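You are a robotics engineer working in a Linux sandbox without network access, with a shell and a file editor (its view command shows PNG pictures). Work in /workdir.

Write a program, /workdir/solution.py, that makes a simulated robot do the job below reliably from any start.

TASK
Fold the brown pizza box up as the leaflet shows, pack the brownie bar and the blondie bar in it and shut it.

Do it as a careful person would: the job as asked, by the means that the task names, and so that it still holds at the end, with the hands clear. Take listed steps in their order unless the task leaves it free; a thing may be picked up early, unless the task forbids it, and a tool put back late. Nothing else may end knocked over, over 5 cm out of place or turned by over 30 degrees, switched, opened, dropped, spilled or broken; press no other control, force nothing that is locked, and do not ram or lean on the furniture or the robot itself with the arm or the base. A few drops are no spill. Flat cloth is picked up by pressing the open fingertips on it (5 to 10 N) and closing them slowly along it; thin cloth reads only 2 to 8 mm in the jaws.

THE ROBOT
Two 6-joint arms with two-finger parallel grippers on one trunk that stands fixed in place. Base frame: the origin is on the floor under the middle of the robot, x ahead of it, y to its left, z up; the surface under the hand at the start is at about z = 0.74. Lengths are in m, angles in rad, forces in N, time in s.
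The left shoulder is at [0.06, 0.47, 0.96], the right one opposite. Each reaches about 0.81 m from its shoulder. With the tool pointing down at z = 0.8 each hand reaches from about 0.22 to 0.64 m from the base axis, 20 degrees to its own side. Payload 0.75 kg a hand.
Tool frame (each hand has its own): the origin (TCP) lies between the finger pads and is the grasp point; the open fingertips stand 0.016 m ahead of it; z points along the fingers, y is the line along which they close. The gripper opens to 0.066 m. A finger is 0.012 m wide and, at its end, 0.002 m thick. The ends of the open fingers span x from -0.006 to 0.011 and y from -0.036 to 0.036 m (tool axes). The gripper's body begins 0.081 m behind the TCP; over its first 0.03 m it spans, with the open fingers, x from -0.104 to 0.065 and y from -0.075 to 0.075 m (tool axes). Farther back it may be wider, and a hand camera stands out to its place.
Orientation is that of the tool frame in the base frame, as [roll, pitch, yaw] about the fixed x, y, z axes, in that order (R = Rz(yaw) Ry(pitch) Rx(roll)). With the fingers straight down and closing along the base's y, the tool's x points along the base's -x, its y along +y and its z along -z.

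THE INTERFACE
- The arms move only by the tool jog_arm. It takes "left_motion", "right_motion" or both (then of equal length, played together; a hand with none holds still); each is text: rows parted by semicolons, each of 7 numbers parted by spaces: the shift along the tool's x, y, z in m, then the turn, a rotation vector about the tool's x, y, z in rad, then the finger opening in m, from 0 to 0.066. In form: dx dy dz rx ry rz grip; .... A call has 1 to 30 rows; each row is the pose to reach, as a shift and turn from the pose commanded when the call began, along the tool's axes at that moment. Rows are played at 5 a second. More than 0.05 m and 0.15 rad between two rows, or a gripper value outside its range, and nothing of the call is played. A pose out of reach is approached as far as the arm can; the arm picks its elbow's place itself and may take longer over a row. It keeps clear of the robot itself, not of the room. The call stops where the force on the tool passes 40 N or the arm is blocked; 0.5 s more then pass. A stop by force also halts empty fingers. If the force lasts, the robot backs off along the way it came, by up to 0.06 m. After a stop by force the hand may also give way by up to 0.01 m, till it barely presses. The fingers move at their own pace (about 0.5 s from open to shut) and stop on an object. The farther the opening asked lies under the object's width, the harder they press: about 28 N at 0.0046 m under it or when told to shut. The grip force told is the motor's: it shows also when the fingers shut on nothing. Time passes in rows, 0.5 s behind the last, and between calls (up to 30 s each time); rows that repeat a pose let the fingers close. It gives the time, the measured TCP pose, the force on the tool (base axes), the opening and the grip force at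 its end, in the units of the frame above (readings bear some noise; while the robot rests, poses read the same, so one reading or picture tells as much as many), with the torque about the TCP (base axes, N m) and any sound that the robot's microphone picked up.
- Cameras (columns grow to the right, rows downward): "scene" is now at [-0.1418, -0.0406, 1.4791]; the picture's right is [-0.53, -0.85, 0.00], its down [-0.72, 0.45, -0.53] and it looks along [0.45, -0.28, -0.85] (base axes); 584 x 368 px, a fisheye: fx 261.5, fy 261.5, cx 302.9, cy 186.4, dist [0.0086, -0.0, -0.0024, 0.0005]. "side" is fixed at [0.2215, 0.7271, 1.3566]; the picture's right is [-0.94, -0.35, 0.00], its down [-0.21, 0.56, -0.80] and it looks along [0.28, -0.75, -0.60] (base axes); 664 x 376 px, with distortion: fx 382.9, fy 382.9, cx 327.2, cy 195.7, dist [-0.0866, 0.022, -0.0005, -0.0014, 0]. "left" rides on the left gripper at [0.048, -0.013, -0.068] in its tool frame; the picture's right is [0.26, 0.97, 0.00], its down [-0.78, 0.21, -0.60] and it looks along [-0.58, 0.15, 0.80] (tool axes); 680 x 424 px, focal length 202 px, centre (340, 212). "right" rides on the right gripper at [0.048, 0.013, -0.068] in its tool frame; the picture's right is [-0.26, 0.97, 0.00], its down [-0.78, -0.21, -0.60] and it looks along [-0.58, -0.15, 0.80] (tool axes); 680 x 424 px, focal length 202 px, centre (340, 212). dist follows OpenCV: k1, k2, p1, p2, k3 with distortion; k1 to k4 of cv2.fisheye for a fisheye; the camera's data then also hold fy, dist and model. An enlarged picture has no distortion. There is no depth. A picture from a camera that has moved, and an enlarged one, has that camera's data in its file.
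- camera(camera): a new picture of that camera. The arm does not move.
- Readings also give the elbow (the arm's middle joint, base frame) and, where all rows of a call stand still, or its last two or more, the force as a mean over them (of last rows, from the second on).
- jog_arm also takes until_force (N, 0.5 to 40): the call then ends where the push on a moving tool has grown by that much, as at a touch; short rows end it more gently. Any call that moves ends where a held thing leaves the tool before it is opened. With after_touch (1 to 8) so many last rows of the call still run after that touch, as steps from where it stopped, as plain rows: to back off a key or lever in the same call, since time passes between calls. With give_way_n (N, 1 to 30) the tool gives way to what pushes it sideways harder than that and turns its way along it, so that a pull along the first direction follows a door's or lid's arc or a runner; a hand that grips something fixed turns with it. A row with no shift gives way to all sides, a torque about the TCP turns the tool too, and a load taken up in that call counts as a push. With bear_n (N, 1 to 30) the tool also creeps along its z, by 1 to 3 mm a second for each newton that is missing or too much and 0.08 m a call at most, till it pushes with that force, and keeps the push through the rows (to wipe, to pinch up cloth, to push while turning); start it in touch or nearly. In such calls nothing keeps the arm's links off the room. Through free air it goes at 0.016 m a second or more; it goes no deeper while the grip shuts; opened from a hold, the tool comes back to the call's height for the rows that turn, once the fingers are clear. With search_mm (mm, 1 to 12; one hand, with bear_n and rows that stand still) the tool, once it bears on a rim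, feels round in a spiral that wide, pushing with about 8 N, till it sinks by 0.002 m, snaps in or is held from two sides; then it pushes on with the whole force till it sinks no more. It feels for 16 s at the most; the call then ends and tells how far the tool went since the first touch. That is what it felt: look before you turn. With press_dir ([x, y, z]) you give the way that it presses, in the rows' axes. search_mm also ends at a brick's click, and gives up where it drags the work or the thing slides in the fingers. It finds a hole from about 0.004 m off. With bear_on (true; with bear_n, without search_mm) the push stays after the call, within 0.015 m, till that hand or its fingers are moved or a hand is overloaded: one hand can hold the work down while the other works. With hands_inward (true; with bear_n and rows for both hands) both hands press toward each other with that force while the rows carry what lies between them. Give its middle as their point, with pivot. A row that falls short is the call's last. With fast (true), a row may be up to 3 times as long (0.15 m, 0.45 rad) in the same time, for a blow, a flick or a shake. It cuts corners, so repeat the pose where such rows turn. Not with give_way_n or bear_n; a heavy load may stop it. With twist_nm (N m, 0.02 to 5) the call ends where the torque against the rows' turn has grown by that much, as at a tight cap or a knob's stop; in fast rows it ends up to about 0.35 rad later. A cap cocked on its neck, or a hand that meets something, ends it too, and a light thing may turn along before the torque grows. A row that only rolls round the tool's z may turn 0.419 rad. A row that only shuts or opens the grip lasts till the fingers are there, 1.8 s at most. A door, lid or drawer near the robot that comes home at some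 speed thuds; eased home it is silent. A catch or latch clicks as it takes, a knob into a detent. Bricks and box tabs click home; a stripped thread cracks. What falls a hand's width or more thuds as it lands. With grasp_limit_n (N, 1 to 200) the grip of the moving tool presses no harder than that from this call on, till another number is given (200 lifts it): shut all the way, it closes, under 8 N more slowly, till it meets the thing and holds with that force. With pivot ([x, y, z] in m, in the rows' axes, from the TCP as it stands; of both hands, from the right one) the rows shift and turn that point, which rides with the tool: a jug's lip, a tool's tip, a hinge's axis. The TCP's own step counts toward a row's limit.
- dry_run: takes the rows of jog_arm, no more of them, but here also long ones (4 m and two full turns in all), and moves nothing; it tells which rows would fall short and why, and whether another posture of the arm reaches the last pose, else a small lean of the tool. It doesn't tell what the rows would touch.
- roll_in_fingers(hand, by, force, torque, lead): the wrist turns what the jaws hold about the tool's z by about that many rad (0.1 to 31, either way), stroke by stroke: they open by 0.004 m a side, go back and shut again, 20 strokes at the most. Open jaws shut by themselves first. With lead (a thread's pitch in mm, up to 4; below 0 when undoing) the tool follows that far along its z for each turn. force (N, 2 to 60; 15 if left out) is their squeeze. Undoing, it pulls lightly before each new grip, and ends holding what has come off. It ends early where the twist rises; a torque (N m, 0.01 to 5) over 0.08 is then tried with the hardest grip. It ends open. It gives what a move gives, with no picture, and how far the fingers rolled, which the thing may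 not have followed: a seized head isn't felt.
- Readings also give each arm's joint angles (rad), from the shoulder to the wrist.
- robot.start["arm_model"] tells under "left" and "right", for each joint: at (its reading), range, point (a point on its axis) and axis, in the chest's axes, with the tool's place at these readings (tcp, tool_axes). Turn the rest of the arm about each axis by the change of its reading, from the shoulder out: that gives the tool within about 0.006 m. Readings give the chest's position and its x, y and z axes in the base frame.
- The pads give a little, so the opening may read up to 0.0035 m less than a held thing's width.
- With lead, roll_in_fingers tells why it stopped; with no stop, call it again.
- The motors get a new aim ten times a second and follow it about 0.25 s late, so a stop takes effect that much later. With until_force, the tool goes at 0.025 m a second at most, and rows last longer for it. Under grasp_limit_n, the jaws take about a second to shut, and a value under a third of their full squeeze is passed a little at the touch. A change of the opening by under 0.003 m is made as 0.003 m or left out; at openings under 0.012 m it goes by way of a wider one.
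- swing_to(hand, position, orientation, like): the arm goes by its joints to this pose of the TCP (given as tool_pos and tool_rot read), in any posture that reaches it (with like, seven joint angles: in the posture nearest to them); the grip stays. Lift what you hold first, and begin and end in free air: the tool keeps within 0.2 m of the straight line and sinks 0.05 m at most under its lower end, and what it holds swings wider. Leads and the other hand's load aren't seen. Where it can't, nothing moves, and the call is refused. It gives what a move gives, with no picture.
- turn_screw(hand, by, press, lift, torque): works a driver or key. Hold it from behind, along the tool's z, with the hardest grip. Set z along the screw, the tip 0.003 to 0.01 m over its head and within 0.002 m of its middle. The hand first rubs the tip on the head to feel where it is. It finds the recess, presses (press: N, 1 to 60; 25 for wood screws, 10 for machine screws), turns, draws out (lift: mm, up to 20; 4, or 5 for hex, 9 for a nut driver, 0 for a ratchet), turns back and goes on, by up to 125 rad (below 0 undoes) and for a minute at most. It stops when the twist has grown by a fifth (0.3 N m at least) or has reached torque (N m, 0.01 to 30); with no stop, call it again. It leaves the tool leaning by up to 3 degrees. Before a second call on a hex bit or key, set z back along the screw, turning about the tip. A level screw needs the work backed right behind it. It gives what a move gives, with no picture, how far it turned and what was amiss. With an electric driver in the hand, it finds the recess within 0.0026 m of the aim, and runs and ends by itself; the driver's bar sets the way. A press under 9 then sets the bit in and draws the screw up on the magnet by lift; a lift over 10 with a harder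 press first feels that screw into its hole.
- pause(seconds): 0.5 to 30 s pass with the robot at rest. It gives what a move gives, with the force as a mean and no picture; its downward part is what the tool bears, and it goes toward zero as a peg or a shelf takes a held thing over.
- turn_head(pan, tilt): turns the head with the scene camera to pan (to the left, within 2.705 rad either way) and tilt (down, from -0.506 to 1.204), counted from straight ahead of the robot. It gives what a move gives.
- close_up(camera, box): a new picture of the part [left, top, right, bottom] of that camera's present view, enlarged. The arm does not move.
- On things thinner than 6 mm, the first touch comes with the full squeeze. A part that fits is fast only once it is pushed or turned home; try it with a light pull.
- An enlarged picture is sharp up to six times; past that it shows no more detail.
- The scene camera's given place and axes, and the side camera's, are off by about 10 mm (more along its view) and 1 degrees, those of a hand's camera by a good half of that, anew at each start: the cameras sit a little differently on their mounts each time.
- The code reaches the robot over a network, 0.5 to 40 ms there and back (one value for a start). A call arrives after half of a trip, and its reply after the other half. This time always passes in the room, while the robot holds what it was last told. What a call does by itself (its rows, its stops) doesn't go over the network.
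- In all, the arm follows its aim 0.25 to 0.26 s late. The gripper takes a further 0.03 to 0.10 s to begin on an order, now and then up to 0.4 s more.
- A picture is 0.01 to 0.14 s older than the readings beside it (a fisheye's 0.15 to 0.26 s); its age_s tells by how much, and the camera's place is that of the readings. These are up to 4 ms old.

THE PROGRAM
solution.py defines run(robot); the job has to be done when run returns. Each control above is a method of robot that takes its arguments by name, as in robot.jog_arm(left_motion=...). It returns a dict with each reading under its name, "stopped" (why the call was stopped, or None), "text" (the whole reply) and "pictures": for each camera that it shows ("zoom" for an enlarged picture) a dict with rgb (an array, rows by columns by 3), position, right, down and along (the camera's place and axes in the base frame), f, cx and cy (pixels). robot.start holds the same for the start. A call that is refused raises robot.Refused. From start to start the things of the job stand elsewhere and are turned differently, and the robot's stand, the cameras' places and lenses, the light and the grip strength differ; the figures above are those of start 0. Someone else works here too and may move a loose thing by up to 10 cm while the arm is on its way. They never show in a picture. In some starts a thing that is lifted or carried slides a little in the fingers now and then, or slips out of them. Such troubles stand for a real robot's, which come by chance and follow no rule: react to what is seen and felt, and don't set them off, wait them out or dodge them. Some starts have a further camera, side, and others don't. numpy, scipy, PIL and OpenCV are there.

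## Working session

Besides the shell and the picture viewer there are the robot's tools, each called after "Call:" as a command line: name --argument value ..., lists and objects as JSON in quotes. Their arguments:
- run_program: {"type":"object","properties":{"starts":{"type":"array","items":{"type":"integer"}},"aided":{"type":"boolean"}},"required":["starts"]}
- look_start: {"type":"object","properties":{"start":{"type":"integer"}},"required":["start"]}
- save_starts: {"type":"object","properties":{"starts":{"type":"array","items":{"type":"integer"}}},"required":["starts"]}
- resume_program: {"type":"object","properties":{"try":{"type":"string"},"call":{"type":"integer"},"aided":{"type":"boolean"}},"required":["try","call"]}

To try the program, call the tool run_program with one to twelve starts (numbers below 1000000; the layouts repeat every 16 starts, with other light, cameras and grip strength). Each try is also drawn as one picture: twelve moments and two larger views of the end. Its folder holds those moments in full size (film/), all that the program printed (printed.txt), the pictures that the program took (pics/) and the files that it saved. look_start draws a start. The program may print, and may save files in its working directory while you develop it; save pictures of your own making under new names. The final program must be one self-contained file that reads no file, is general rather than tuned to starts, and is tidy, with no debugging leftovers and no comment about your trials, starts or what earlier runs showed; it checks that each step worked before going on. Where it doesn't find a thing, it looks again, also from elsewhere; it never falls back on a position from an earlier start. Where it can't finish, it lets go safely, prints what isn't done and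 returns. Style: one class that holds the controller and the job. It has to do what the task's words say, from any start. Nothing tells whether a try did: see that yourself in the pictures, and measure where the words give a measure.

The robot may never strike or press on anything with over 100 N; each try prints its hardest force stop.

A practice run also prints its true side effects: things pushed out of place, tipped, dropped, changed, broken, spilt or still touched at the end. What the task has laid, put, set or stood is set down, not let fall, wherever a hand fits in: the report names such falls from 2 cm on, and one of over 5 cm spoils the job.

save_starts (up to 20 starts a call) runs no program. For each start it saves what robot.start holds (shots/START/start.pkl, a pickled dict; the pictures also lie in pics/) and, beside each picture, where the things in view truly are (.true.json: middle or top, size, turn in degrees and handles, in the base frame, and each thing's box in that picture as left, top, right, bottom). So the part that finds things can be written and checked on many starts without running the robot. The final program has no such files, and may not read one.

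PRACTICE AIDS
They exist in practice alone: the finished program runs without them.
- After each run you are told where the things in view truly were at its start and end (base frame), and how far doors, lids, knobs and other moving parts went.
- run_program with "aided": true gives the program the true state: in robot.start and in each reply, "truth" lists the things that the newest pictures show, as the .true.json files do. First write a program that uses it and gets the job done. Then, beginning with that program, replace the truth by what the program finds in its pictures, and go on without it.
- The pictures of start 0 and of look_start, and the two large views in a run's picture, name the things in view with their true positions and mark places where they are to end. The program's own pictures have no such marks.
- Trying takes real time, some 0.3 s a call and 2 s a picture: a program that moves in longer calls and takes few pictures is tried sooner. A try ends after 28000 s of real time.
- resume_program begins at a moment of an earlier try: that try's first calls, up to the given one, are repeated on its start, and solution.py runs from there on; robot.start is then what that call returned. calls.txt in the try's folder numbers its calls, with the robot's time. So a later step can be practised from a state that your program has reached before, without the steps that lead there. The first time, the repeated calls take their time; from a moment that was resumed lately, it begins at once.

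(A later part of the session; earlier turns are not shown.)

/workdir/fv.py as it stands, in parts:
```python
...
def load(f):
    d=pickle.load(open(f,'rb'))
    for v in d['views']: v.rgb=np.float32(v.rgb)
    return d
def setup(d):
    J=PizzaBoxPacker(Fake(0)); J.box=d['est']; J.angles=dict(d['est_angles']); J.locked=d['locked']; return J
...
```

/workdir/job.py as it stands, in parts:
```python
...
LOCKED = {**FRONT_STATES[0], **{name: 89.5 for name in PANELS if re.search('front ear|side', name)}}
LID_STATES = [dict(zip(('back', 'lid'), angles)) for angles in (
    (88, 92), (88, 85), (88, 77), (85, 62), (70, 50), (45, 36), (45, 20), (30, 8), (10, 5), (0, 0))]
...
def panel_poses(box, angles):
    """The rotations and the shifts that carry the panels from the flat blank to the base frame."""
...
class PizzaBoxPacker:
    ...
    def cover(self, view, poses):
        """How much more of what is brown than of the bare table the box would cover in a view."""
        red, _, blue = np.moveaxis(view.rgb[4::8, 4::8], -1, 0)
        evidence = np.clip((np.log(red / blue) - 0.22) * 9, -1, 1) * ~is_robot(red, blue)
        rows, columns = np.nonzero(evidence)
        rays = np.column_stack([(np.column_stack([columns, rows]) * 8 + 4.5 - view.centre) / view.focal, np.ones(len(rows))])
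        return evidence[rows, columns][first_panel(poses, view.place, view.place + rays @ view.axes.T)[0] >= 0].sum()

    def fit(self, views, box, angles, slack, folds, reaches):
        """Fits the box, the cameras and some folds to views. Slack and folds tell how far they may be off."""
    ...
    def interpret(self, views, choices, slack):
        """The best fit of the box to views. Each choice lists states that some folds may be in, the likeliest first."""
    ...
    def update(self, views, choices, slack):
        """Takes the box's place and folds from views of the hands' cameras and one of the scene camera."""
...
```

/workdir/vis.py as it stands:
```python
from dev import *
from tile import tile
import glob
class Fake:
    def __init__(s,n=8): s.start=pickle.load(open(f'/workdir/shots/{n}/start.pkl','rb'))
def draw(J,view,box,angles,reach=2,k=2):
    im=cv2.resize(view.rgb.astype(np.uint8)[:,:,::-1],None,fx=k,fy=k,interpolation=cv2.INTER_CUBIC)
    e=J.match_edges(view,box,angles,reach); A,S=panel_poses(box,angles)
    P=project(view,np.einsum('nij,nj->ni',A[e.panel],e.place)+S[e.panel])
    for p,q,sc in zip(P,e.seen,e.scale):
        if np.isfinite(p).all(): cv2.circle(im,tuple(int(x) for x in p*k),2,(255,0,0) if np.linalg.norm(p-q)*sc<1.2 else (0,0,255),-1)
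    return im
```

```bash
cd /workdir && cat bat.py fv.py; python3 - <<'E'
import pickle,glob
from job import *
np.set_printoptions(precision=1,suppress=True,linewidth=200)
class P(PizzaBoxPacker):
    def __init__(s): pass
    def note(s,*a): pass
for f in ('064_start50/fit368','064_start55/fit404'):
    d=pickle.load(open('runs/'+f+'.pkl','rb')); p=P(); p.box=d['est']; p.angles=d['est_angles']; p.locked=True
    views=d['views']
    for v in views: v.rgb=np.float32(v.rgb)
    print(f,d['est'],d['box'],{k:round(v) for k,v in d['angles'].items() if k in('back','lid','flap','far wing','near wing')},{k:round(v) for k,v in p.angles.items() if k in('back','lid','flap','far wing','near wing')})
    folds={n:3 for n,a in p.angles.items() if a and n not in LOCKED}; folds.update(back=8,lid=8,flap=8)
    for st in LID_STATES+[{k:d['angles'][k] for k in('back','lid','flap')}]:
        r=p.fit(views,p.box,{**p.angles,**st},10,folds,(30,15,4,2))
        print({k:round(v) for k,v in st.items()},'->',r.box,[round(r.angles[k]) for k in('back','lid','flap')],r.good,r.expected,round(r.cover),round(r.score))
E
```

```text
"""bat.py RUNGLOB [who-regex]: re-interpret all fit dumps, list misreads"""
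from fv import *
import glob,re,multiprocessing as mp
def one(f):
    d=load(f)
    if len(sys.argv)>2 and not re.search(sys.argv[2],d['who']): return None
    J=setup(d); A=d['angles']; t=time.process_time(); r=J.interpret(d['views'],d['choices'],d['slack'])
    bad={k:(r.angles[k],A[k]) for k in A if abs(r.angles[k]-A[k])>8 and not(d['locked'] and k in LOCKED) and k!='top'}
    return f,d['who'],r.share,bad,np.abs(d['box']-r.box),time.process_time()-t
if __name__=='__main__':
    cv2.setNumThreads(1)
    R=[r for r in mp.Pool(os.cpu_count()).map(one,sorted(glob.glob('runs/'+sys.argv[1]+'*/fit*.pkl')),4) if r]
    for f,who,share,bad,e,t in R:
        if bad or share<.72 or e[:2].max()>12: print(f[5:-4].replace('_start','s').replace('/fit',':'),who.split('/')[-1],f'{share:.2f}',*[f'{SHORT(k)}:{a:.0f}/{b:.0f}' for k,(a,b) in bad.items()],e if e[:2].max()>12 else '')
    print(len(R),'fits',sum(bool(r[3]) for r in R),'bad; share pct',np.percentile([r[2] for r in R],[1,5,25,50])*100,'cpu',np.mean([r[5] for r in R]).round(2),np.max([r[5] for r in R]).round(2))
"""fv.py RUN:n ... : views of a fit dump with overlay (blue good edges); T=1 starts from the truth"""
from vis import *
def load(f):
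    d=pickle.load(open(f,'rb'))
    for v in d['views']: v.rgb=np.float32(v.rgb)
    return d
def setup(d):
    J=PizzaBoxPacker(Fake(0)); J.box=d['est']; J.angles=dict(d['est_angles']); J.locked=d['locked']; return J
def overlay(J,v,box,angles,k=1.5):
    im=cv2.resize(np.uint8(np.clip(v.rgb*220,0,255))[:,:,::-1],None,fx=k,fy=k,interpolation=cv2.INTER_CUBIC)
    poses=panel_poses(box,angles); e=J.match_edges(v,poses,2)
    for p in project(v,edge_points(poses)):
        if np.isfinite(p).all() and abs(p).max()<3000: cv2.circle(im,tuple(int(x) for x in p*k),1,(0,0,255),-1)
    for p,m in zip(project(v,e.points),e.misses):
        if abs(m)<1.2: cv2.circle(im,tuple(int(x) for x in p*k),2,(255,0,0),-1)
    return im
if __name__=='__main__':
    ims=[]
    for a in sys.argv[1:]:
        r,n=a.split(':'); d=load(f'runs/{r}/fit{int(n):03d}.pkl'); J=setup(d); A=d['angles']
        if os.environ.get('T'): J.angles.update(A); d['choices']=()
        f=J.interpret(d['views'],d['choices'],d['slack'])
        print(a,f.good,f.expected,round(f.cover),round(f.score),d['box']-f.box,' '.join(f'{SHORT(k)}:{f.angles[k]:.0f}/{A[k]:.0f}' for k in A if abs(f.angles[k]-A[k])>3))
        ims+=[overlay(J,v,f.box,f.angles) for v in f.views]
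    tile(ims,cols=2,w=900,h=540)
064_start50/fit368 [398.  -8.  12.] [385.  -45.   10.4] {'back': 21, 'lid': 39, 'flap': 66, 'far wing': 91, 'near wing': 91} {'back': 90, 'lid': 64, 'flap': 67, 'far wing': 92, 'near wing': 94}
{'back': 88, 'lid': 92} -> [381.3 -10.2  11.1] [82, 86, 62] 81 226 1075 517
{'back': 88, 'lid': 85} -> [381.2  -8.   11. ] [84, 82, 62] 84 221 1066 517
{'back': 88, 'lid': 77} -> [379.8  -8.5  10.9] [85, 75, 57] 128 311 1082 529
{'back': 85, 'lid': 62} -> [381.   -4.   10.8] [88, 64, 67] 99 267 989 473
{'back': 70, 'lid': 50} -> [382.4 -20.7  10.6] [67, 51, 68] 250 667 852 376
{'back': 45, 'lid': 36} -> [384.5 -29.   10.2] [45, 32, 69] 335 976 609 200
{'back': 45, 'lid': 20} -> [386.4 -32.   10.3] [40, 20, 52] 423 949 811 401
{'back': 30, 'lid': 8} -> [386.3 -31.5   9.1] [43, 0, 67] 315 963 803 283
{'back': 10, 'lid': 5} -> [386.4 -24.6   7.6] [20, 21, 67] 264 986 727 184
{'back': 0, 'lid': 0} -> [384.2 -19.4   8.4] [11, 2, 67] 233 1069 651 77
{'back': 21, 'lid': 39, 'flap': 66} -> [386.5 -34.4  10. ] [31, 29, 47] 464 941 854 467
064_start55/fit404 [406.  -36.    8.5] [384. -48.   8.] {'back': 34, 'lid': 40, 'flap': 66, 'far wing': 92, 'near wing': 91} {'back': 90, 'lid': 64, 'flap': 64, 'far wing': 91, 'near wing': 94}
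{'back': 88, 'lid': 92} -> [388.6 -44.6   8.5] [89, 90, 63] 155 262 1001 537
{'back': 88, 'lid': 85} -> [388.9 -44.4   8.5] [89, 89, 65] 151 254 1003 538
{'back': 88, 'lid': 77} -> [389.5 -44.7   8.5] [88, 82, 84] 170 236 983 555
{'back': 85, 'lid': 62} -> [389.3 -45.2   8.6] [81, 58, 66] 177 434 752 358
{'back': 70, 'lid': 50} -> [388.8 -44.7   8.3] [63, 53, 64] 385 755 829 460
{'back': 45, 'lid': 36} -> [390.  -45.9   8.2] [36, 38, 72] 639 1049 706 520
{'back': 45, 'lid': 20} -> [389.1 -46.8   8.6] [40, 32, 35] 617 1044 754 524
{'back': 30, 'lid': 8} -> [389.9 -45.2   8.3] [38, 19, 64] 501 1056 704 378
{'back': 10, 'lid': 5} -> [389.5 -47.7   8.5] [22, -9, 64] 475 1064 715 354
{'back': 0, 'lid': 0} -> [389.6 -47.9   8.6] [8, 0, 64] 450 1063 706 325
{'back': 34, 'lid': 40, 'flap': 66} -> [388.7 -45.4   8.5] [33, 41, 64] 694 1017 763 618
```

```bash
cd /workdir && T=1 python3 fv.py 064_start55:404 064_start50:368; ls tmp/a.png
```

```text
064_start55:404 744 1052 814 678 [-1.3 -2.6 -0.6] NW:95/91
064_start50:368 681 994 1021 744 [-0.2 -0.1 -0.1] 
tmp/a.png
```

View /workdir/tmp/a.png

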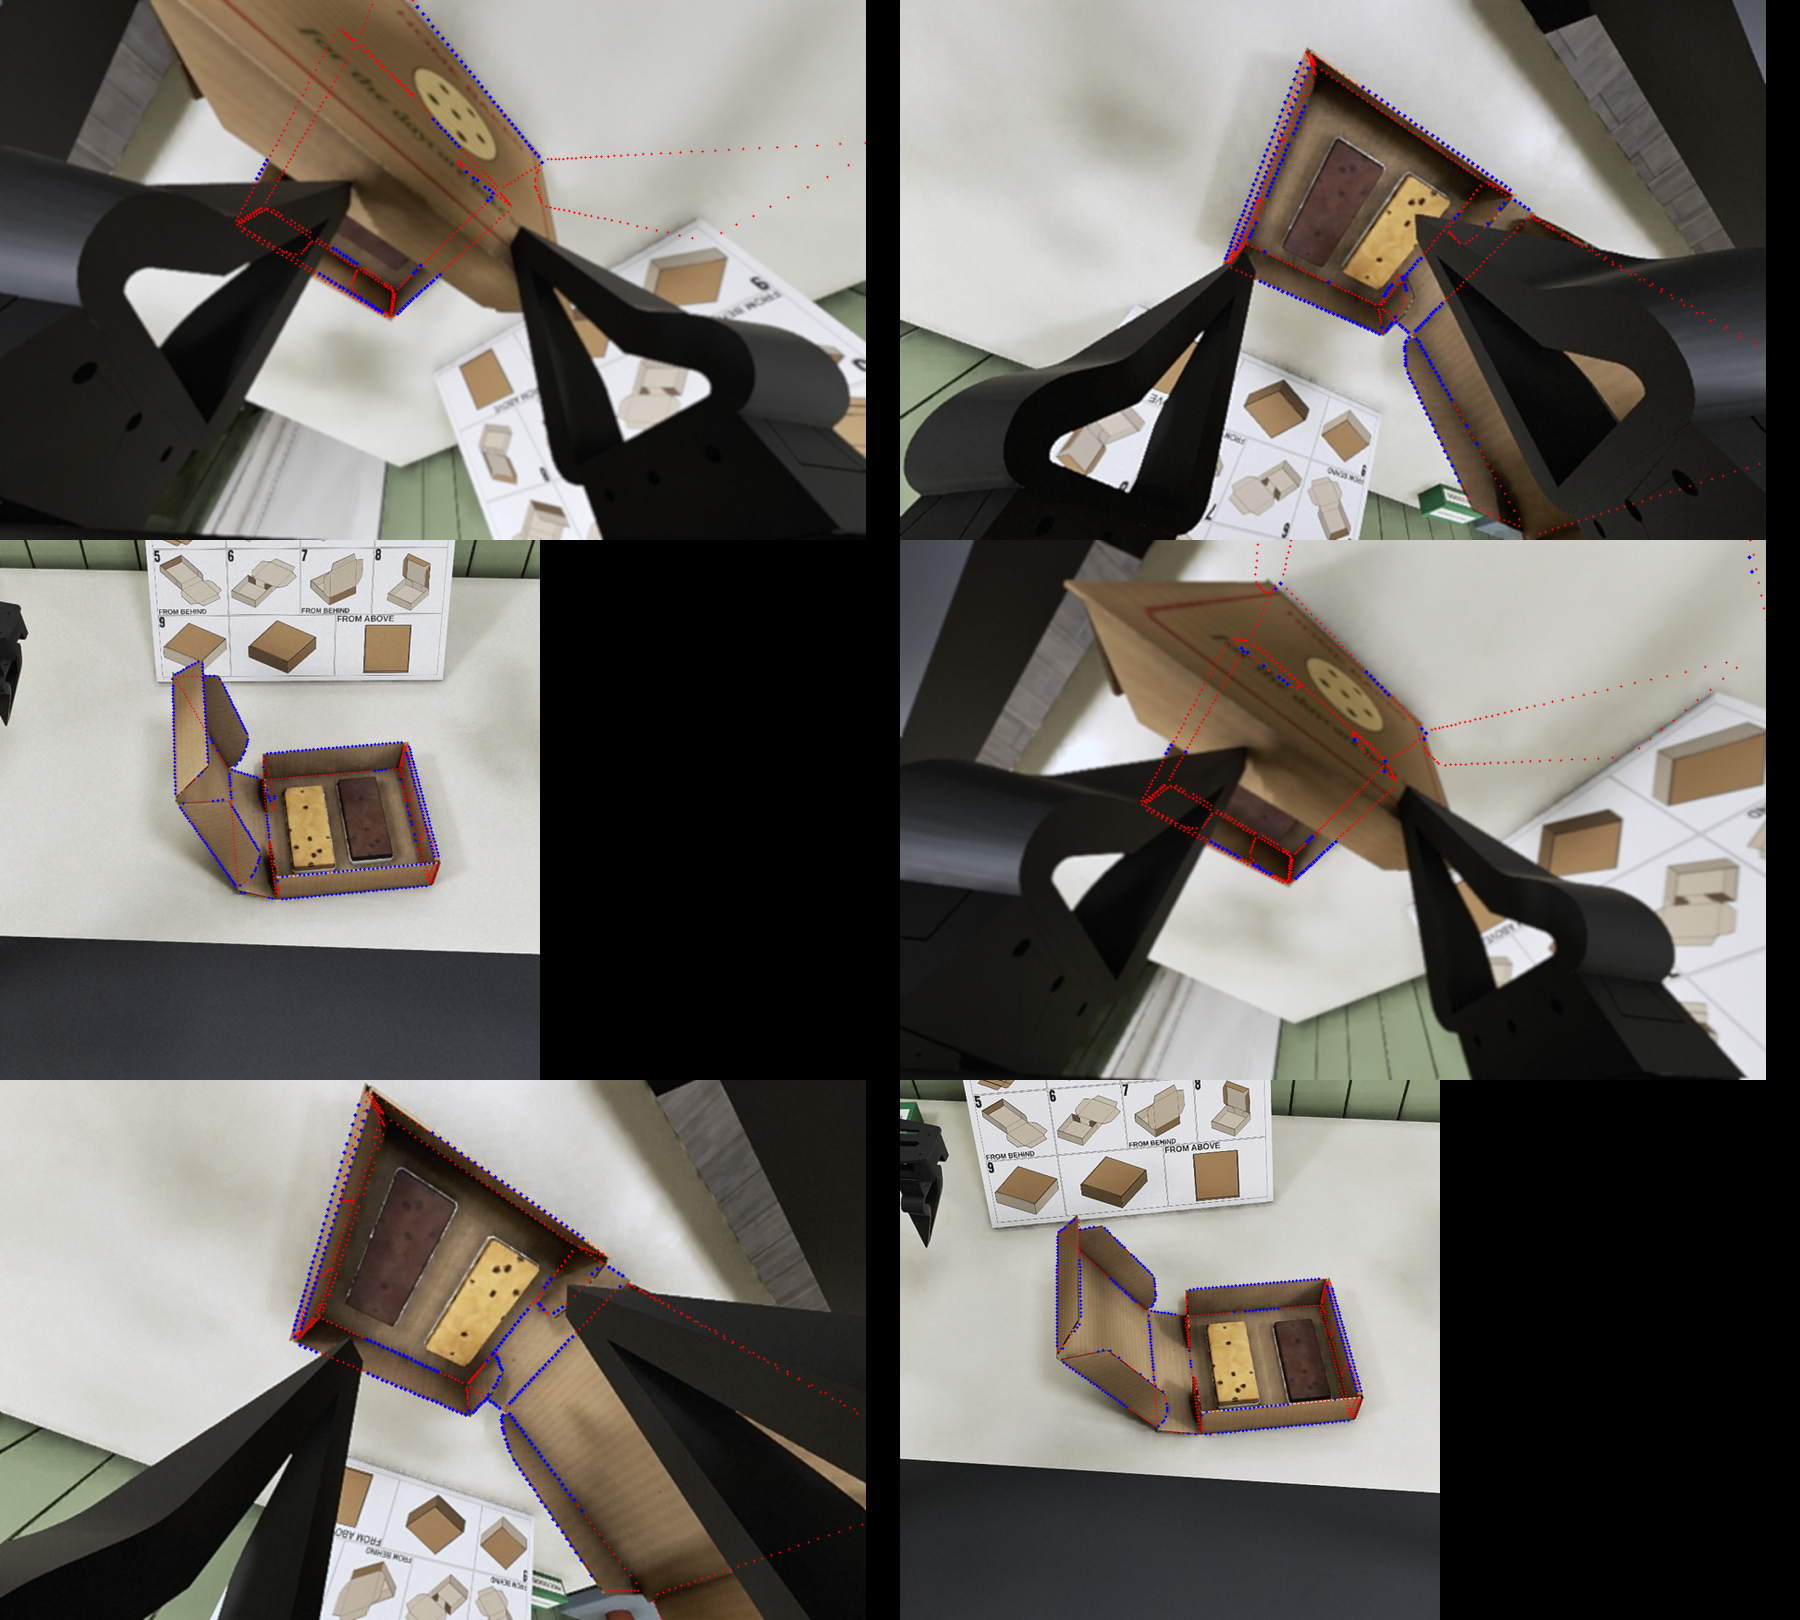

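```bash
cd /workdir && nproc && cat > t23.py <<'E'
from fv import *
import glob,re,multiprocessing as mp
LS=[dict(zip(('back', 'lid'), a)) for a in ((88, 92), (88, 85), (88, 77), (85, 62), (65, 48), (48, 42), (35, 40), (20, 38), (45, 20), (30, 8), (20,0), (10, 5), (0, 0))]
def one(f):
    d=load(f)
    if not d['choices'] or 'lid' not in d['choices'][0][0] or d['choices'][0][0]['back']<80: return None
    J=setup(d); A=d['angles']; o=f[5:]+f" true {A['back']:.0f}/{A['lid']:.0f}/{A['flap']:.0f} est-off {np.round(d['box']-d['est'])}"
    for vs in (d['views'][-1:],d['views'][1:]):
        r=J.interpret(vs,[LS,*d['choices'][1:]],10)
        o+=f"  | {r.angles['back']:.0f}/{r.angles['lid']:.0f}/{r.angles['flap']:.0f} {r.share:.2f} {np.abs(d['box']-r.box).max():.0f}"
    return o
if __name__=='__main__':
    cv2.setNumThreads(1)
    fs=[f for g in sorted(glob.glob('runs/0[56][24]_*')) for f in sorted(glob.glob(g+'/fit*.pkl'))[-6:]]
    for r in mp.Pool(os.cpu_count()).map(one,fs,2):
        if r: print(r)
E
python3 t23.py
```

```text
2
052_start16/fit418.pkl true 90/91/90 est-off [ 1. -2.  0.]  | 85/90/88 0.97 4  | 85/94/88 0.96 2
052_start22/fit360.pkl true 90/90/90 est-off [ -4. -15.  -1.]  | 90/96/88 0.89 9  | 90/97/88 0.92 8
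052_start24/fit359.pkl true 88/93/87 est-off [ 4. -2. -1.]  | 83/96/88 0.97 2  | 85/89/88 0.89 2
052_start25/fit414.pkl true 90/91/89 est-off [ 0. -3. -1.]  | 86/94/88 0.94 2  | 86/93/88 0.92 3
052_start28/fit393.pkl true 90/91/90 est-off [ 5. -3. -0.]  | 85/95/88 0.97 2  | 86/92/88 0.95 1
052_start29/fit379.pkl true 88/93/87 est-off [ 5. -4. -1.]  | 84/96/88 0.96 5  | 84/94/88 0.97 4
054_start19/fit451.pkl true 90/90/90 est-off [-0.  1.  0.]  | 86/93/88 0.99 7  | 87/97/88 0.86 5
054_start30/fit588.pkl true 88/92/88 est-off [-1. -7. -1.]  | 85/95/88 0.93 4  | 85/96/88 0.91 3
054_start35/fit435.pkl true 88/92/88 est-off [0. 3. 1.]  | 84/94/88 0.98 7  | 84/95/88 0.96 9
054_start37/fit381.pkl true 90/91/90 est-off [ 5. -1.  0.]  | 84/91/88 0.96 4  | 84/95/88 0.95 3
054_start39/fit370.pkl true 90/92/89 est-off [-1. -5. -1.]  | 84/94/88 0.93 2  | 87/102/88 0.88 6
054_start41/fit435.pkl true 88/93/87 est-off [ 1. -4. -1.]  | 85/95/88 0.93 2  | 85/91/88 0.94 1
054_start44/fit371.pkl true 90/91/90 est-off [ 6. -2. -1.]  | 85/95/88 0.90 2  | 85/91/88 0.94 2
054_start46/fit436.pkl true 90/90/90 est-off [ 0. -7. -0.]  | 92/88/88 0.99 7  | 89/95/88 0.83 6
064_start48/fit482.pkl true 88/93/87 est-off [ 1. -2.  0.]  | 83/95/88 0.96 3  | 84/95/88 0.89 2
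064_start49/fit423.pkl true 8/-2/66 est-off [ 9.  1. -5.]  | 6/-1/65 0.92 8  | 7/-2/65 0.90 9
064_start49/fit442.pkl true 8/-2/66 est-off [ 9.  1. -4.]  | 6/-1/65 0.92 8  | 7/-2/66 0.89 9
064_start49/fit461.pkl true 8/-2/66 est-off [ 9.  1. -4.]  | 6/-1/65 0.92 8  | 7/-1/65 0.92 9
064_start49/fit480.pkl true 8/-2/66 est-off [ 9.  1. -5.]  | 6/-1/65 0.92 8  | 7/-2/65 0.90 9
064_start50/fit368.pkl true 21/39/66 est-off [-13. -37.  -2.]  | 26/34/69 0.88 5  | 22/38/63 0.85 4
064_start50/fit387.pkl true 0/1/65 est-off [ -34. -244.    1.]  | 88/93/88 0.07 264  | 88/76/88 0.09 260
064_start51/fit470.pkl true 90/90/90 est-off [-1.  2.  1.]  | 85/93/88 0.99 7  | 85/94/88 0.97 8
064_start52/fit396.pkl true 89/92/88 est-off [ 2. -3. -0.]  | 84/95/88 0.96 1  | 84/95/88 0.96 2
064_start53/fit362.pkl true 87/81/92 est-off [  8. -15.   2.]  | 81/97/88 0.96 4  | 81/97/88 0.97 4
064_start53/fit381.pkl true 88/92/88 est-off [ 6. -4. -1.]  | 83/96/88 0.95 4  | 84/96/88 0.95 3
064_start54/fit447.pkl true 89/92/88 est-off [ -5. -13.  -1.]  | 84/95/88 0.94 8  | 84/95/88 0.94 8
064_start55/fit424.pkl true 11/84/65 est-off [-45.  78.  45.]  | 90/86/95 0.18 72  | 94/82/88 0.21 67
064_start55/fit441.pkl true 11/78/67 est-off [ 19. -34.  29.]  | 93/87/52 0.26 39  | 97/74/67 0.25 35
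064_start55/fit458.pkl true 10/74/67 est-off [23. -8.  1.]  | 41/44/90 0.80 17  | 27/54/89 0.87 5
064_start55/fit493.pkl true 13/66/67 est-off [  4. -24.  -2.]  | 10/68/65 0.89 4  | 11/67/66 0.89 2
064_start55/fit516.pkl true 49/124/108 est-off [  5. -78.  -3.]  | 106/80/74 0.60 51  | 106/80/88 0.62 50
```

```bash
cd /workdir && cat > t24.py <<'E'
from fv import *
for f in ('064_start53/fit362','064_start53/fit381','054_start39/fit370'):
    d=load('runs/'+f+'.pkl'); p=setup(d); A=d['angles']; print(f,[round(A[k]) for k in('back','lid','flap')])
    folds={n:3 for n,a in p.angles.items() if a and n not in LOCKED}; folds.update(back=8,lid=8,flap=8)
    for st in [(88,92,88),(88,85,88),(88,81,90),(88,77,88)]:
        for sp in (8,2):
            r=p.fit(d['views'],p.box,{**p.angles,**dict(zip(('back','lid','flap'),st))},10,{**folds,'back':sp},(30,15,4,2))
            r2=p.fit(d['views'],r.box,{**p.angles,**dict(zip(('back','lid','flap'),st))},10,{**folds,'back':sp},(8,4,2))
            print(st,sp,'->',*[f"{[round(r.angles[k]) for k in('back','lid','flap')]} {r.good}/{r.expected} {r.cover:.0f} S{r.score:.0f} d{np.abs(r.box-d['box']).max():.0f} |" for r in (r,r2)])
E
python3 t24.py; T=1 python3 fv.py 064_start53:362
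```

```text
064_start53/fit362 [87, 81, 92]
(88, 92, 88) 8 -> [89, 89, 88] 247/366 1076 S620 d6 | [96, 91, 88] 315/567 1086 S603 d4 |
(88, 92, 88) 2 -> [87, 92, 88] 273/457 1091 S613 d3 | [84, 95, 88] 322/360 1096 S708 d4 |
(88, 85, 88) 8 -> [85, 84, 88] 235/237 1155 S706 d5 | [83, 85, 88] 238/252 1157 S703 d5 |
(88, 85, 88) 2 -> [85, 85, 88] 216/236 1132 S676 d6 | [86, 85, 88] 214/232 1137 S678 d5 |
(88, 81, 90) 8 -> [84, 84, 90] 219/251 1157 S685 d5 | [83, 85, 90] 238/251 1154 S702 d5 |
(88, 81, 90) 2 -> [85, 83, 90] 236/244 1149 S701 d7 | [86, 83, 90] 233/237 1151 S702 d6 |
(88, 77, 88) 8 -> [86, 83, 88] 192/215 1161 S676 d5 | [84, 84, 88] 238/246 1151 S703 d6 |
(88, 77, 88) 2 -> [84, 94, 88] 322/364 1096 S706 d4 | [86, 83, 88] 224/229 1156 S699 d5 |
064_start53/fit381 [88, 92, 88]
(88, 92, 88) 8 -> [84, 94, 88] 303/322 1081 S699 d3 | [83, 94, 88] 305/323 1083 S701 d4 |
(88, 92, 88) 2 -> [85, 95, 88] 311/323 1085 S708 d3 | [84, 92, 88] 296/310 1083 S698 d3 |
(88, 85, 88) 8 -> [86, 87, 88] 170/240 1061 S593 d4 | [84, 91, 88] 252/283 1076 S663 d4 |
(88, 85, 88) 2 -> [87, 86, 88] 182/241 1059 S603 d3 | [85, 90, 88] 254/283 1073 S663 d3 |
(88, 81, 90) 8 -> [85, 86, 90] 158/241 1050 S574 d5 | [84, 89, 90] 258/284 1063 S662 d4 |
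(88, 81, 90) 2 -> [87, 83, 90] 152/239 1035 S562 d4 | [86, 87, 90] 212/250 1054 S627 d3 |
(88, 77, 88) 8 -> [87, 82, 88] 134/219 1024 S548 d5 | [84, 86, 81] 207/242 1041 S619 d5 |
(88, 77, 88) 2 -> [85, 80, 87] 199/245 1001 S589 d5 | [86, 85, 88] 218/247 1040 S627 d5 |
054_start39/fit370 [90, 92, 89]
(88, 92, 88) 8 -> [86, 94, 88] 340/366 1063 S707 d3 | [85, 92, 88] 302/320 1064 S690 d3 |
(88, 92, 88) 2 -> [89, 95, 88] 327/396 1053 S675 d4 | [86, 96, 88] 297/349 1054 S667 d3 |
(88, 85, 88) 8 -> [91, 84, 88] 212/238 1044 S627 d4 | [92, 82, 88] 180/247 1025 S581 d7 |
(88, 85, 88) 2 -> [89, 86, 88] 189/240 1049 S606 d3 | [88, 87, 88] 217/243 1045 S630 d3 |
(88, 81, 90) 8 -> [89, 84, 90] 194/243 1034 S602 d3 | [88, 83, 90] 215/242 1025 S618 d3 |
(88, 81, 90) 2 -> [89, 83, 90] 151/241 1024 S554 d3 | [88, 83, 90] 213/239 1019 S615 d3 |
(88, 77, 88) 8 -> [85, 79, 87] 247/279 968 S605 d3 | [87, 80, 86] 250/283 990 S618 d3 |
(88, 77, 88) 2 -> [88, 78, 87] 182/274 984 S551 d3 | [87, 81, 87] 215/242 997 S605 d3 |
064_start53:362 254 301 1093 665 [4.2 0.6 0.5] lid:90/81 NBE:86/89
```

View /workdir/tmp/a.png

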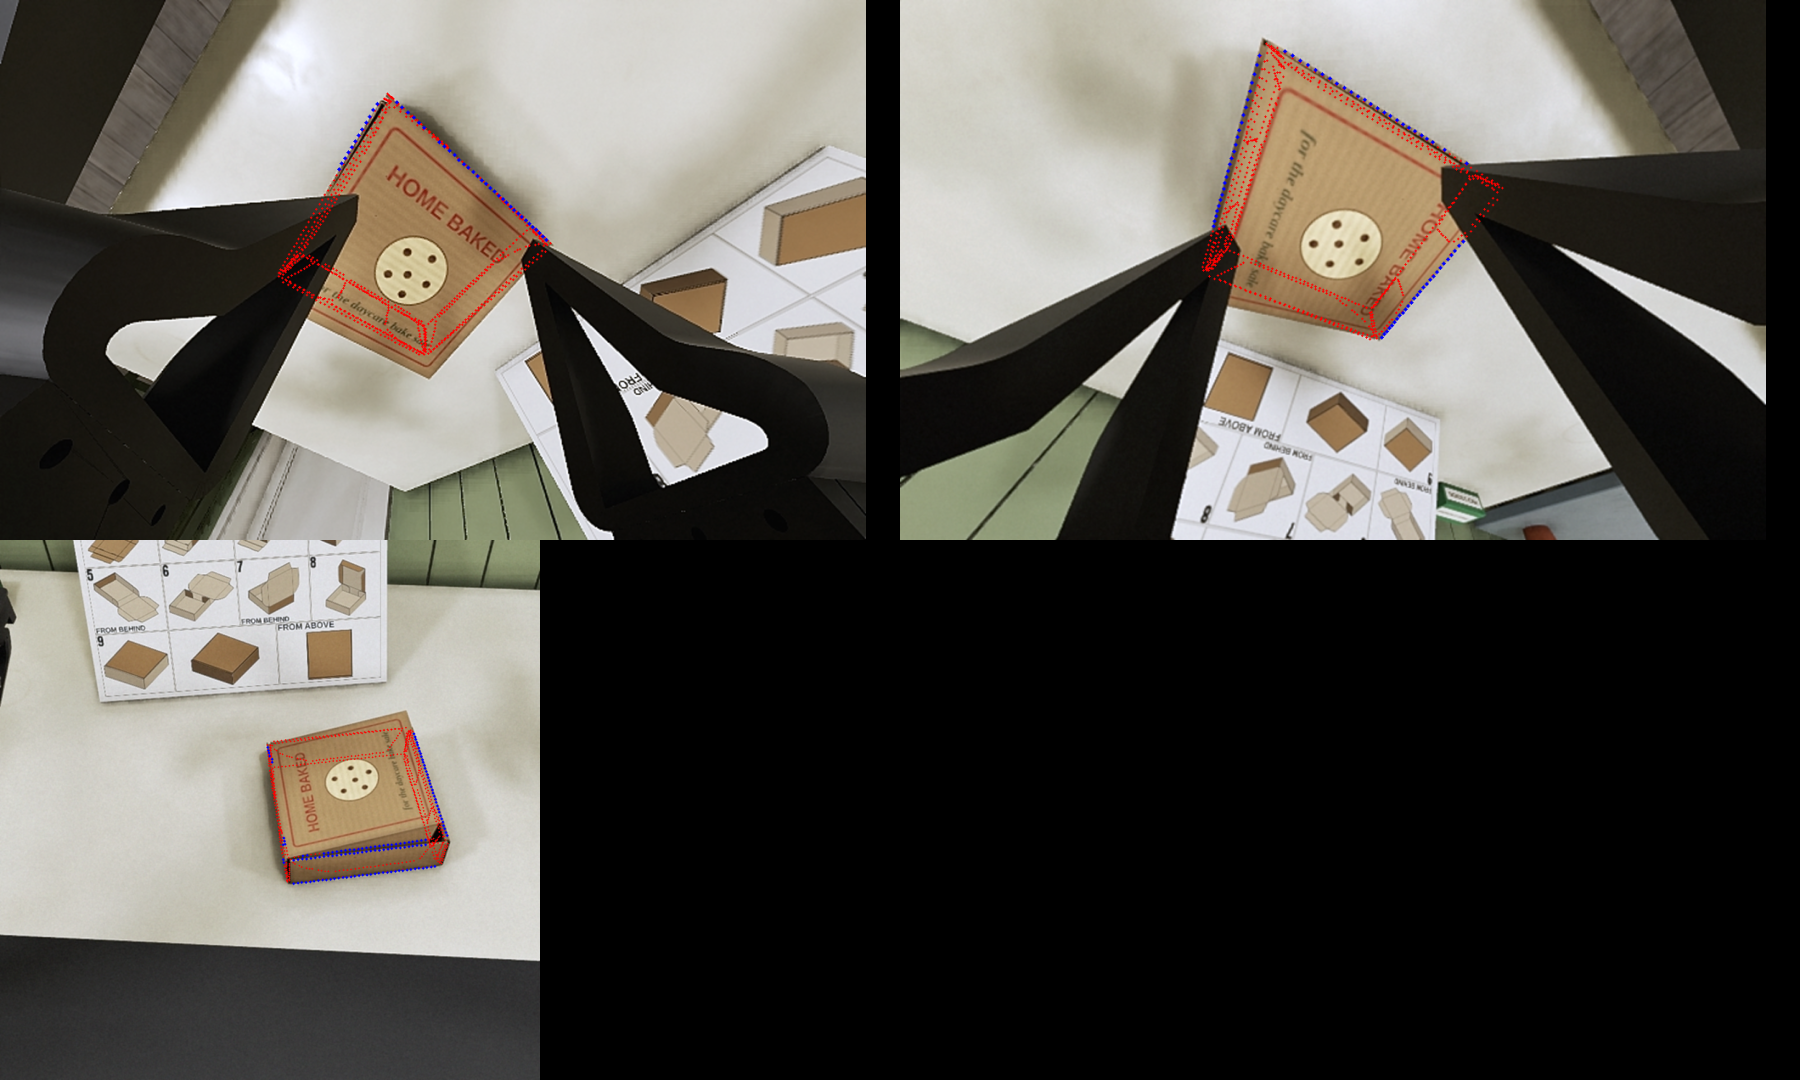

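```bash
cd /workdir && cp job.py job_v5.py && cat > bat2.py <<'E'
"""bat2.py RUNGLOB w1 w2 ..: misreads for several cover weights"""
from fv import *
import glob,re,multiprocessing as mp
W=[float(w) for w in sys.argv[2:]]
def one(f):
    d=load(f); A=d['angles']; out=[]
    if not d['choices']: return None
    J=setup(d); fit=J.fit; cache={}
    for w in W:
        def wf(views,box,angles,slack,folds,reaches):
            k=(box.tobytes(),tuple(angles.values()),reaches)
            if k not in cache: cache[k]=fit(views,box,angles,slack,folds,reaches)
            r=cache[k]; r.score=r.good-.45*r.expected+w*r.cover; return r
        J.fit=wf; r=J.interpret(d['views'],d['choices'],d['slack'])
        out.append(({k:(r.angles[k],A[k]) for k in A if abs(r.angles[k]-A[k])>8 and not(d['locked'] and k in LOCKED) and k!='top'},r.share))
    return f,d['who'],out
if __name__=='__main__':
    cv2.setNumThreads(1)
    R=[r for r in mp.Pool(2).map(one,sorted(glob.glob('runs/'+sys.argv[1]+'*/fit*.pkl')),4) if r]
    for f,who,out in R:
        if any(b for b,_ in out): print(f[5:-4].replace('_start','s').replace('/fit',':'),who.split('/')[-1],*[f'| {s:.2f} '+' '.join(f'{SHORT(k)}:{a:.0f}/{b:.0f}' for k,(a,b) in bad.items()) for bad,s in out])
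    print(len(R),[sum(bool(r[2][i][0]) for r in R) for i in range(len(W))])
E
timeout 570 python3 bat2.py '054' 0.5 1 2 | cut -c1-170
```

```text
054s19:165 update | 0.86  | 0.86  | 0.85 FS:23/34
054s19:218 update | 0.89 inner:36/26 | 0.89 inner:36/26 | 0.89 inner:36/26
054s19:246 update | 0.94 inner:104/89 | 0.94 inner:104/89 | 0.94 inner:104/89
054s30:195 update | 0.89 inner:10/0 | 0.89 inner:10/0 | 0.89 inner:10/0
054s30:202 update | 0.90 inner:36/25 | 0.90 inner:36/25 | 0.88 
054s30:235 update | 0.93 NFE:68/78 | 0.93 NFE:68/78 | 0.93 NFE:68/78
054s30:259 update | 0.91 NFE:68/77 | 0.91 NFE:68/77 | 0.90 NFE:67/77
054s30:276 update | 0.90 NFE:68/77 | 0.90 NFE:68/77 | 0.90 NFE:68/77
054s30:320 update | 0.92 NFE:67/78 | 0.92 NFE:67/78 | 0.92 NFE:67/78
054s30:337 update | 0.91 NFE:67/78 | 0.91 NFE:67/78 | 0.91 NFE:67/78
054s30:382 update | 0.91 inner:107/90 NFE:73/90 | 0.91 inner:107/90 NFE:73/90 | 0.91 inner:107/90 NFE:73/90
054s35:203 update | 0.89 inner:37/22 | 0.89 inner:37/22 | 0.89 inner:37/22
054s35:231 update | 0.98 inner:103/90 NFE:78/90 | 0.98 inner:103/90 NFE:78/90 | 0.98 inner:103/90 NFE:78/90
054s37:138 update | 0.90 inner:35/25 | 0.90 inner:35/25 | 0.90 inner:35/25
054s39:130 update | 0.91 inner:10/-0 | 0.91 inner:10/-0 | 0.91 inner:10/-0
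054s39:137 update | 0.94 inner:34/25 | 0.94 inner:34/25 | 0.94 inner:33/25
054s41:183 update | 0.91 inner:35/21 | 0.91 inner:35/21 | 0.91 inner:35/21
054s41:211 update | 0.96 inner:107/90 | 0.95  | 0.95 
054s44:138 update | 0.93 inner:37/26 | 0.93 inner:37/26 | 0.93 inner:37/26
054s44:280 update | 0.90  | 0.89 FW:36/52 | 0.89 FW:36/52
054s46:213 update | 0.97 inner:35/26 | 0.97 inner:35/26 | 0.97 inner:35/26
206 [19, 19, 19]
```

```bash
cd /workdir && cat > t25.py <<'E'
from fv import *
import glob,re,multiprocessing as mp
def one(f):
    d=load(f); A=d['angles']
    if not d['choices'] or 'lid' not in d['choices'][0][0] or A['back']<80: return None
    J=setup(d); r=J.interpret(d['views'],d['choices'],10)
    c=[sum(J.cover(v,panel_poses(r.box,{**r.angles,'lid':s-r.angles['back']})) for v in r.views) for s in (166,170,174,178,182)]
    return f[5:]+f" true {A['back']+A['lid']:.0f} fit {r.angles['back']+r.angles['lid']:.0f} {np.round(np.array(c)-c[-1])}"
if __name__=='__main__':
    cv2.setNumThreads(1)
    fs=[f for g in sorted(glob.glob('runs/0[56][024]_*')) for f in sorted(glob.glob(g+'/fit*.pkl'))[-2:]]
    for r in mp.Pool(2).map(one,fs,2):
        if r: print(r)
E
python3 t25.py
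```

```text
050_start1/fit412.pkl true 182 fit 178 [-71. -39. -14.   0.   0.]
050_start10/fit390.pkl true 180 fit 179 [-82. -49. -14.  -1.   0.]
050_start14/fit467.pkl true 181 fit 179 [-65. -37. -12.   0.   0.]
050_start2/fit366.pkl true 182 fit 176 [-65. -39. -10.   0.   0.]
050_start3/fit418.pkl true 180 fit 182 [-68. -46. -16.   0.   0.]
050_start5/fit363.pkl true 180 fit 180 [-83. -48. -14.   0.   0.]
050_start7/fit442.pkl true 181 fit 177 [-76. -45. -14.   0.   0.]
052_start16/fit418.pkl true 181 fit 177 [-83. -47. -14.   0.   0.]
052_start22/fit360.pkl true 181 fit 176 [-66. -39. -12.  -0.   0.]
052_start24/fit359.pkl true 181 fit 181 [-92. -47. -15.   0.   0.]
052_start25/fit414.pkl true 181 fit 180 [-73. -43. -18.   0.   0.]
052_start28/fit393.pkl true 181 fit 180 [-72. -39. -18.   0.   0.]
052_start29/fit379.pkl true 181 fit 175 [-67. -37. -15.   1.   0.]
054_start19/fit451.pkl true 180 fit 181 [-75. -49. -18.   0.   0.]
054_start30/fit588.pkl true 181 fit 180 [-73. -44. -16.  -1.   0.]
054_start35/fit435.pkl true 180 fit 178 [-79. -49. -19.  -1.   0.]
054_start37/fit381.pkl true 181 fit 176 [-69. -38. -11.   0.   0.]
054_start39/fit370.pkl true 181 fit 177 [-83. -46. -18.   0.   0.]
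054_start41/fit435.pkl true 181 fit 177 [-73. -48. -18.   0.   0.]
054_start44/fit371.pkl true 181 fit 180 [-64. -39. -17.   0.   0.]
054_start46/fit436.pkl true 180 fit 185 [-71. -45. -15.   0.   0.]
064_start48/fit482.pkl true 180 fit 180 [-73. -41. -17.   1.   0.]
064_start51/fit470.pkl true 180 fit 179 [-80. -51. -20.   0.   0.]
064_start52/fit396.pkl true 181 fit 180 [-81. -45. -17.  -1.   0.]
064_start53/fit362.pkl true 168 fit 168 [63. 52. 21.  0.  0.]
064_start53/fit381.pkl true 181 fit 180 [-77. -45. -17.   0.   0.]
064_start54/fit447.pkl true 182 fit 179 [-79. -49. -13.   0.   0.]
```

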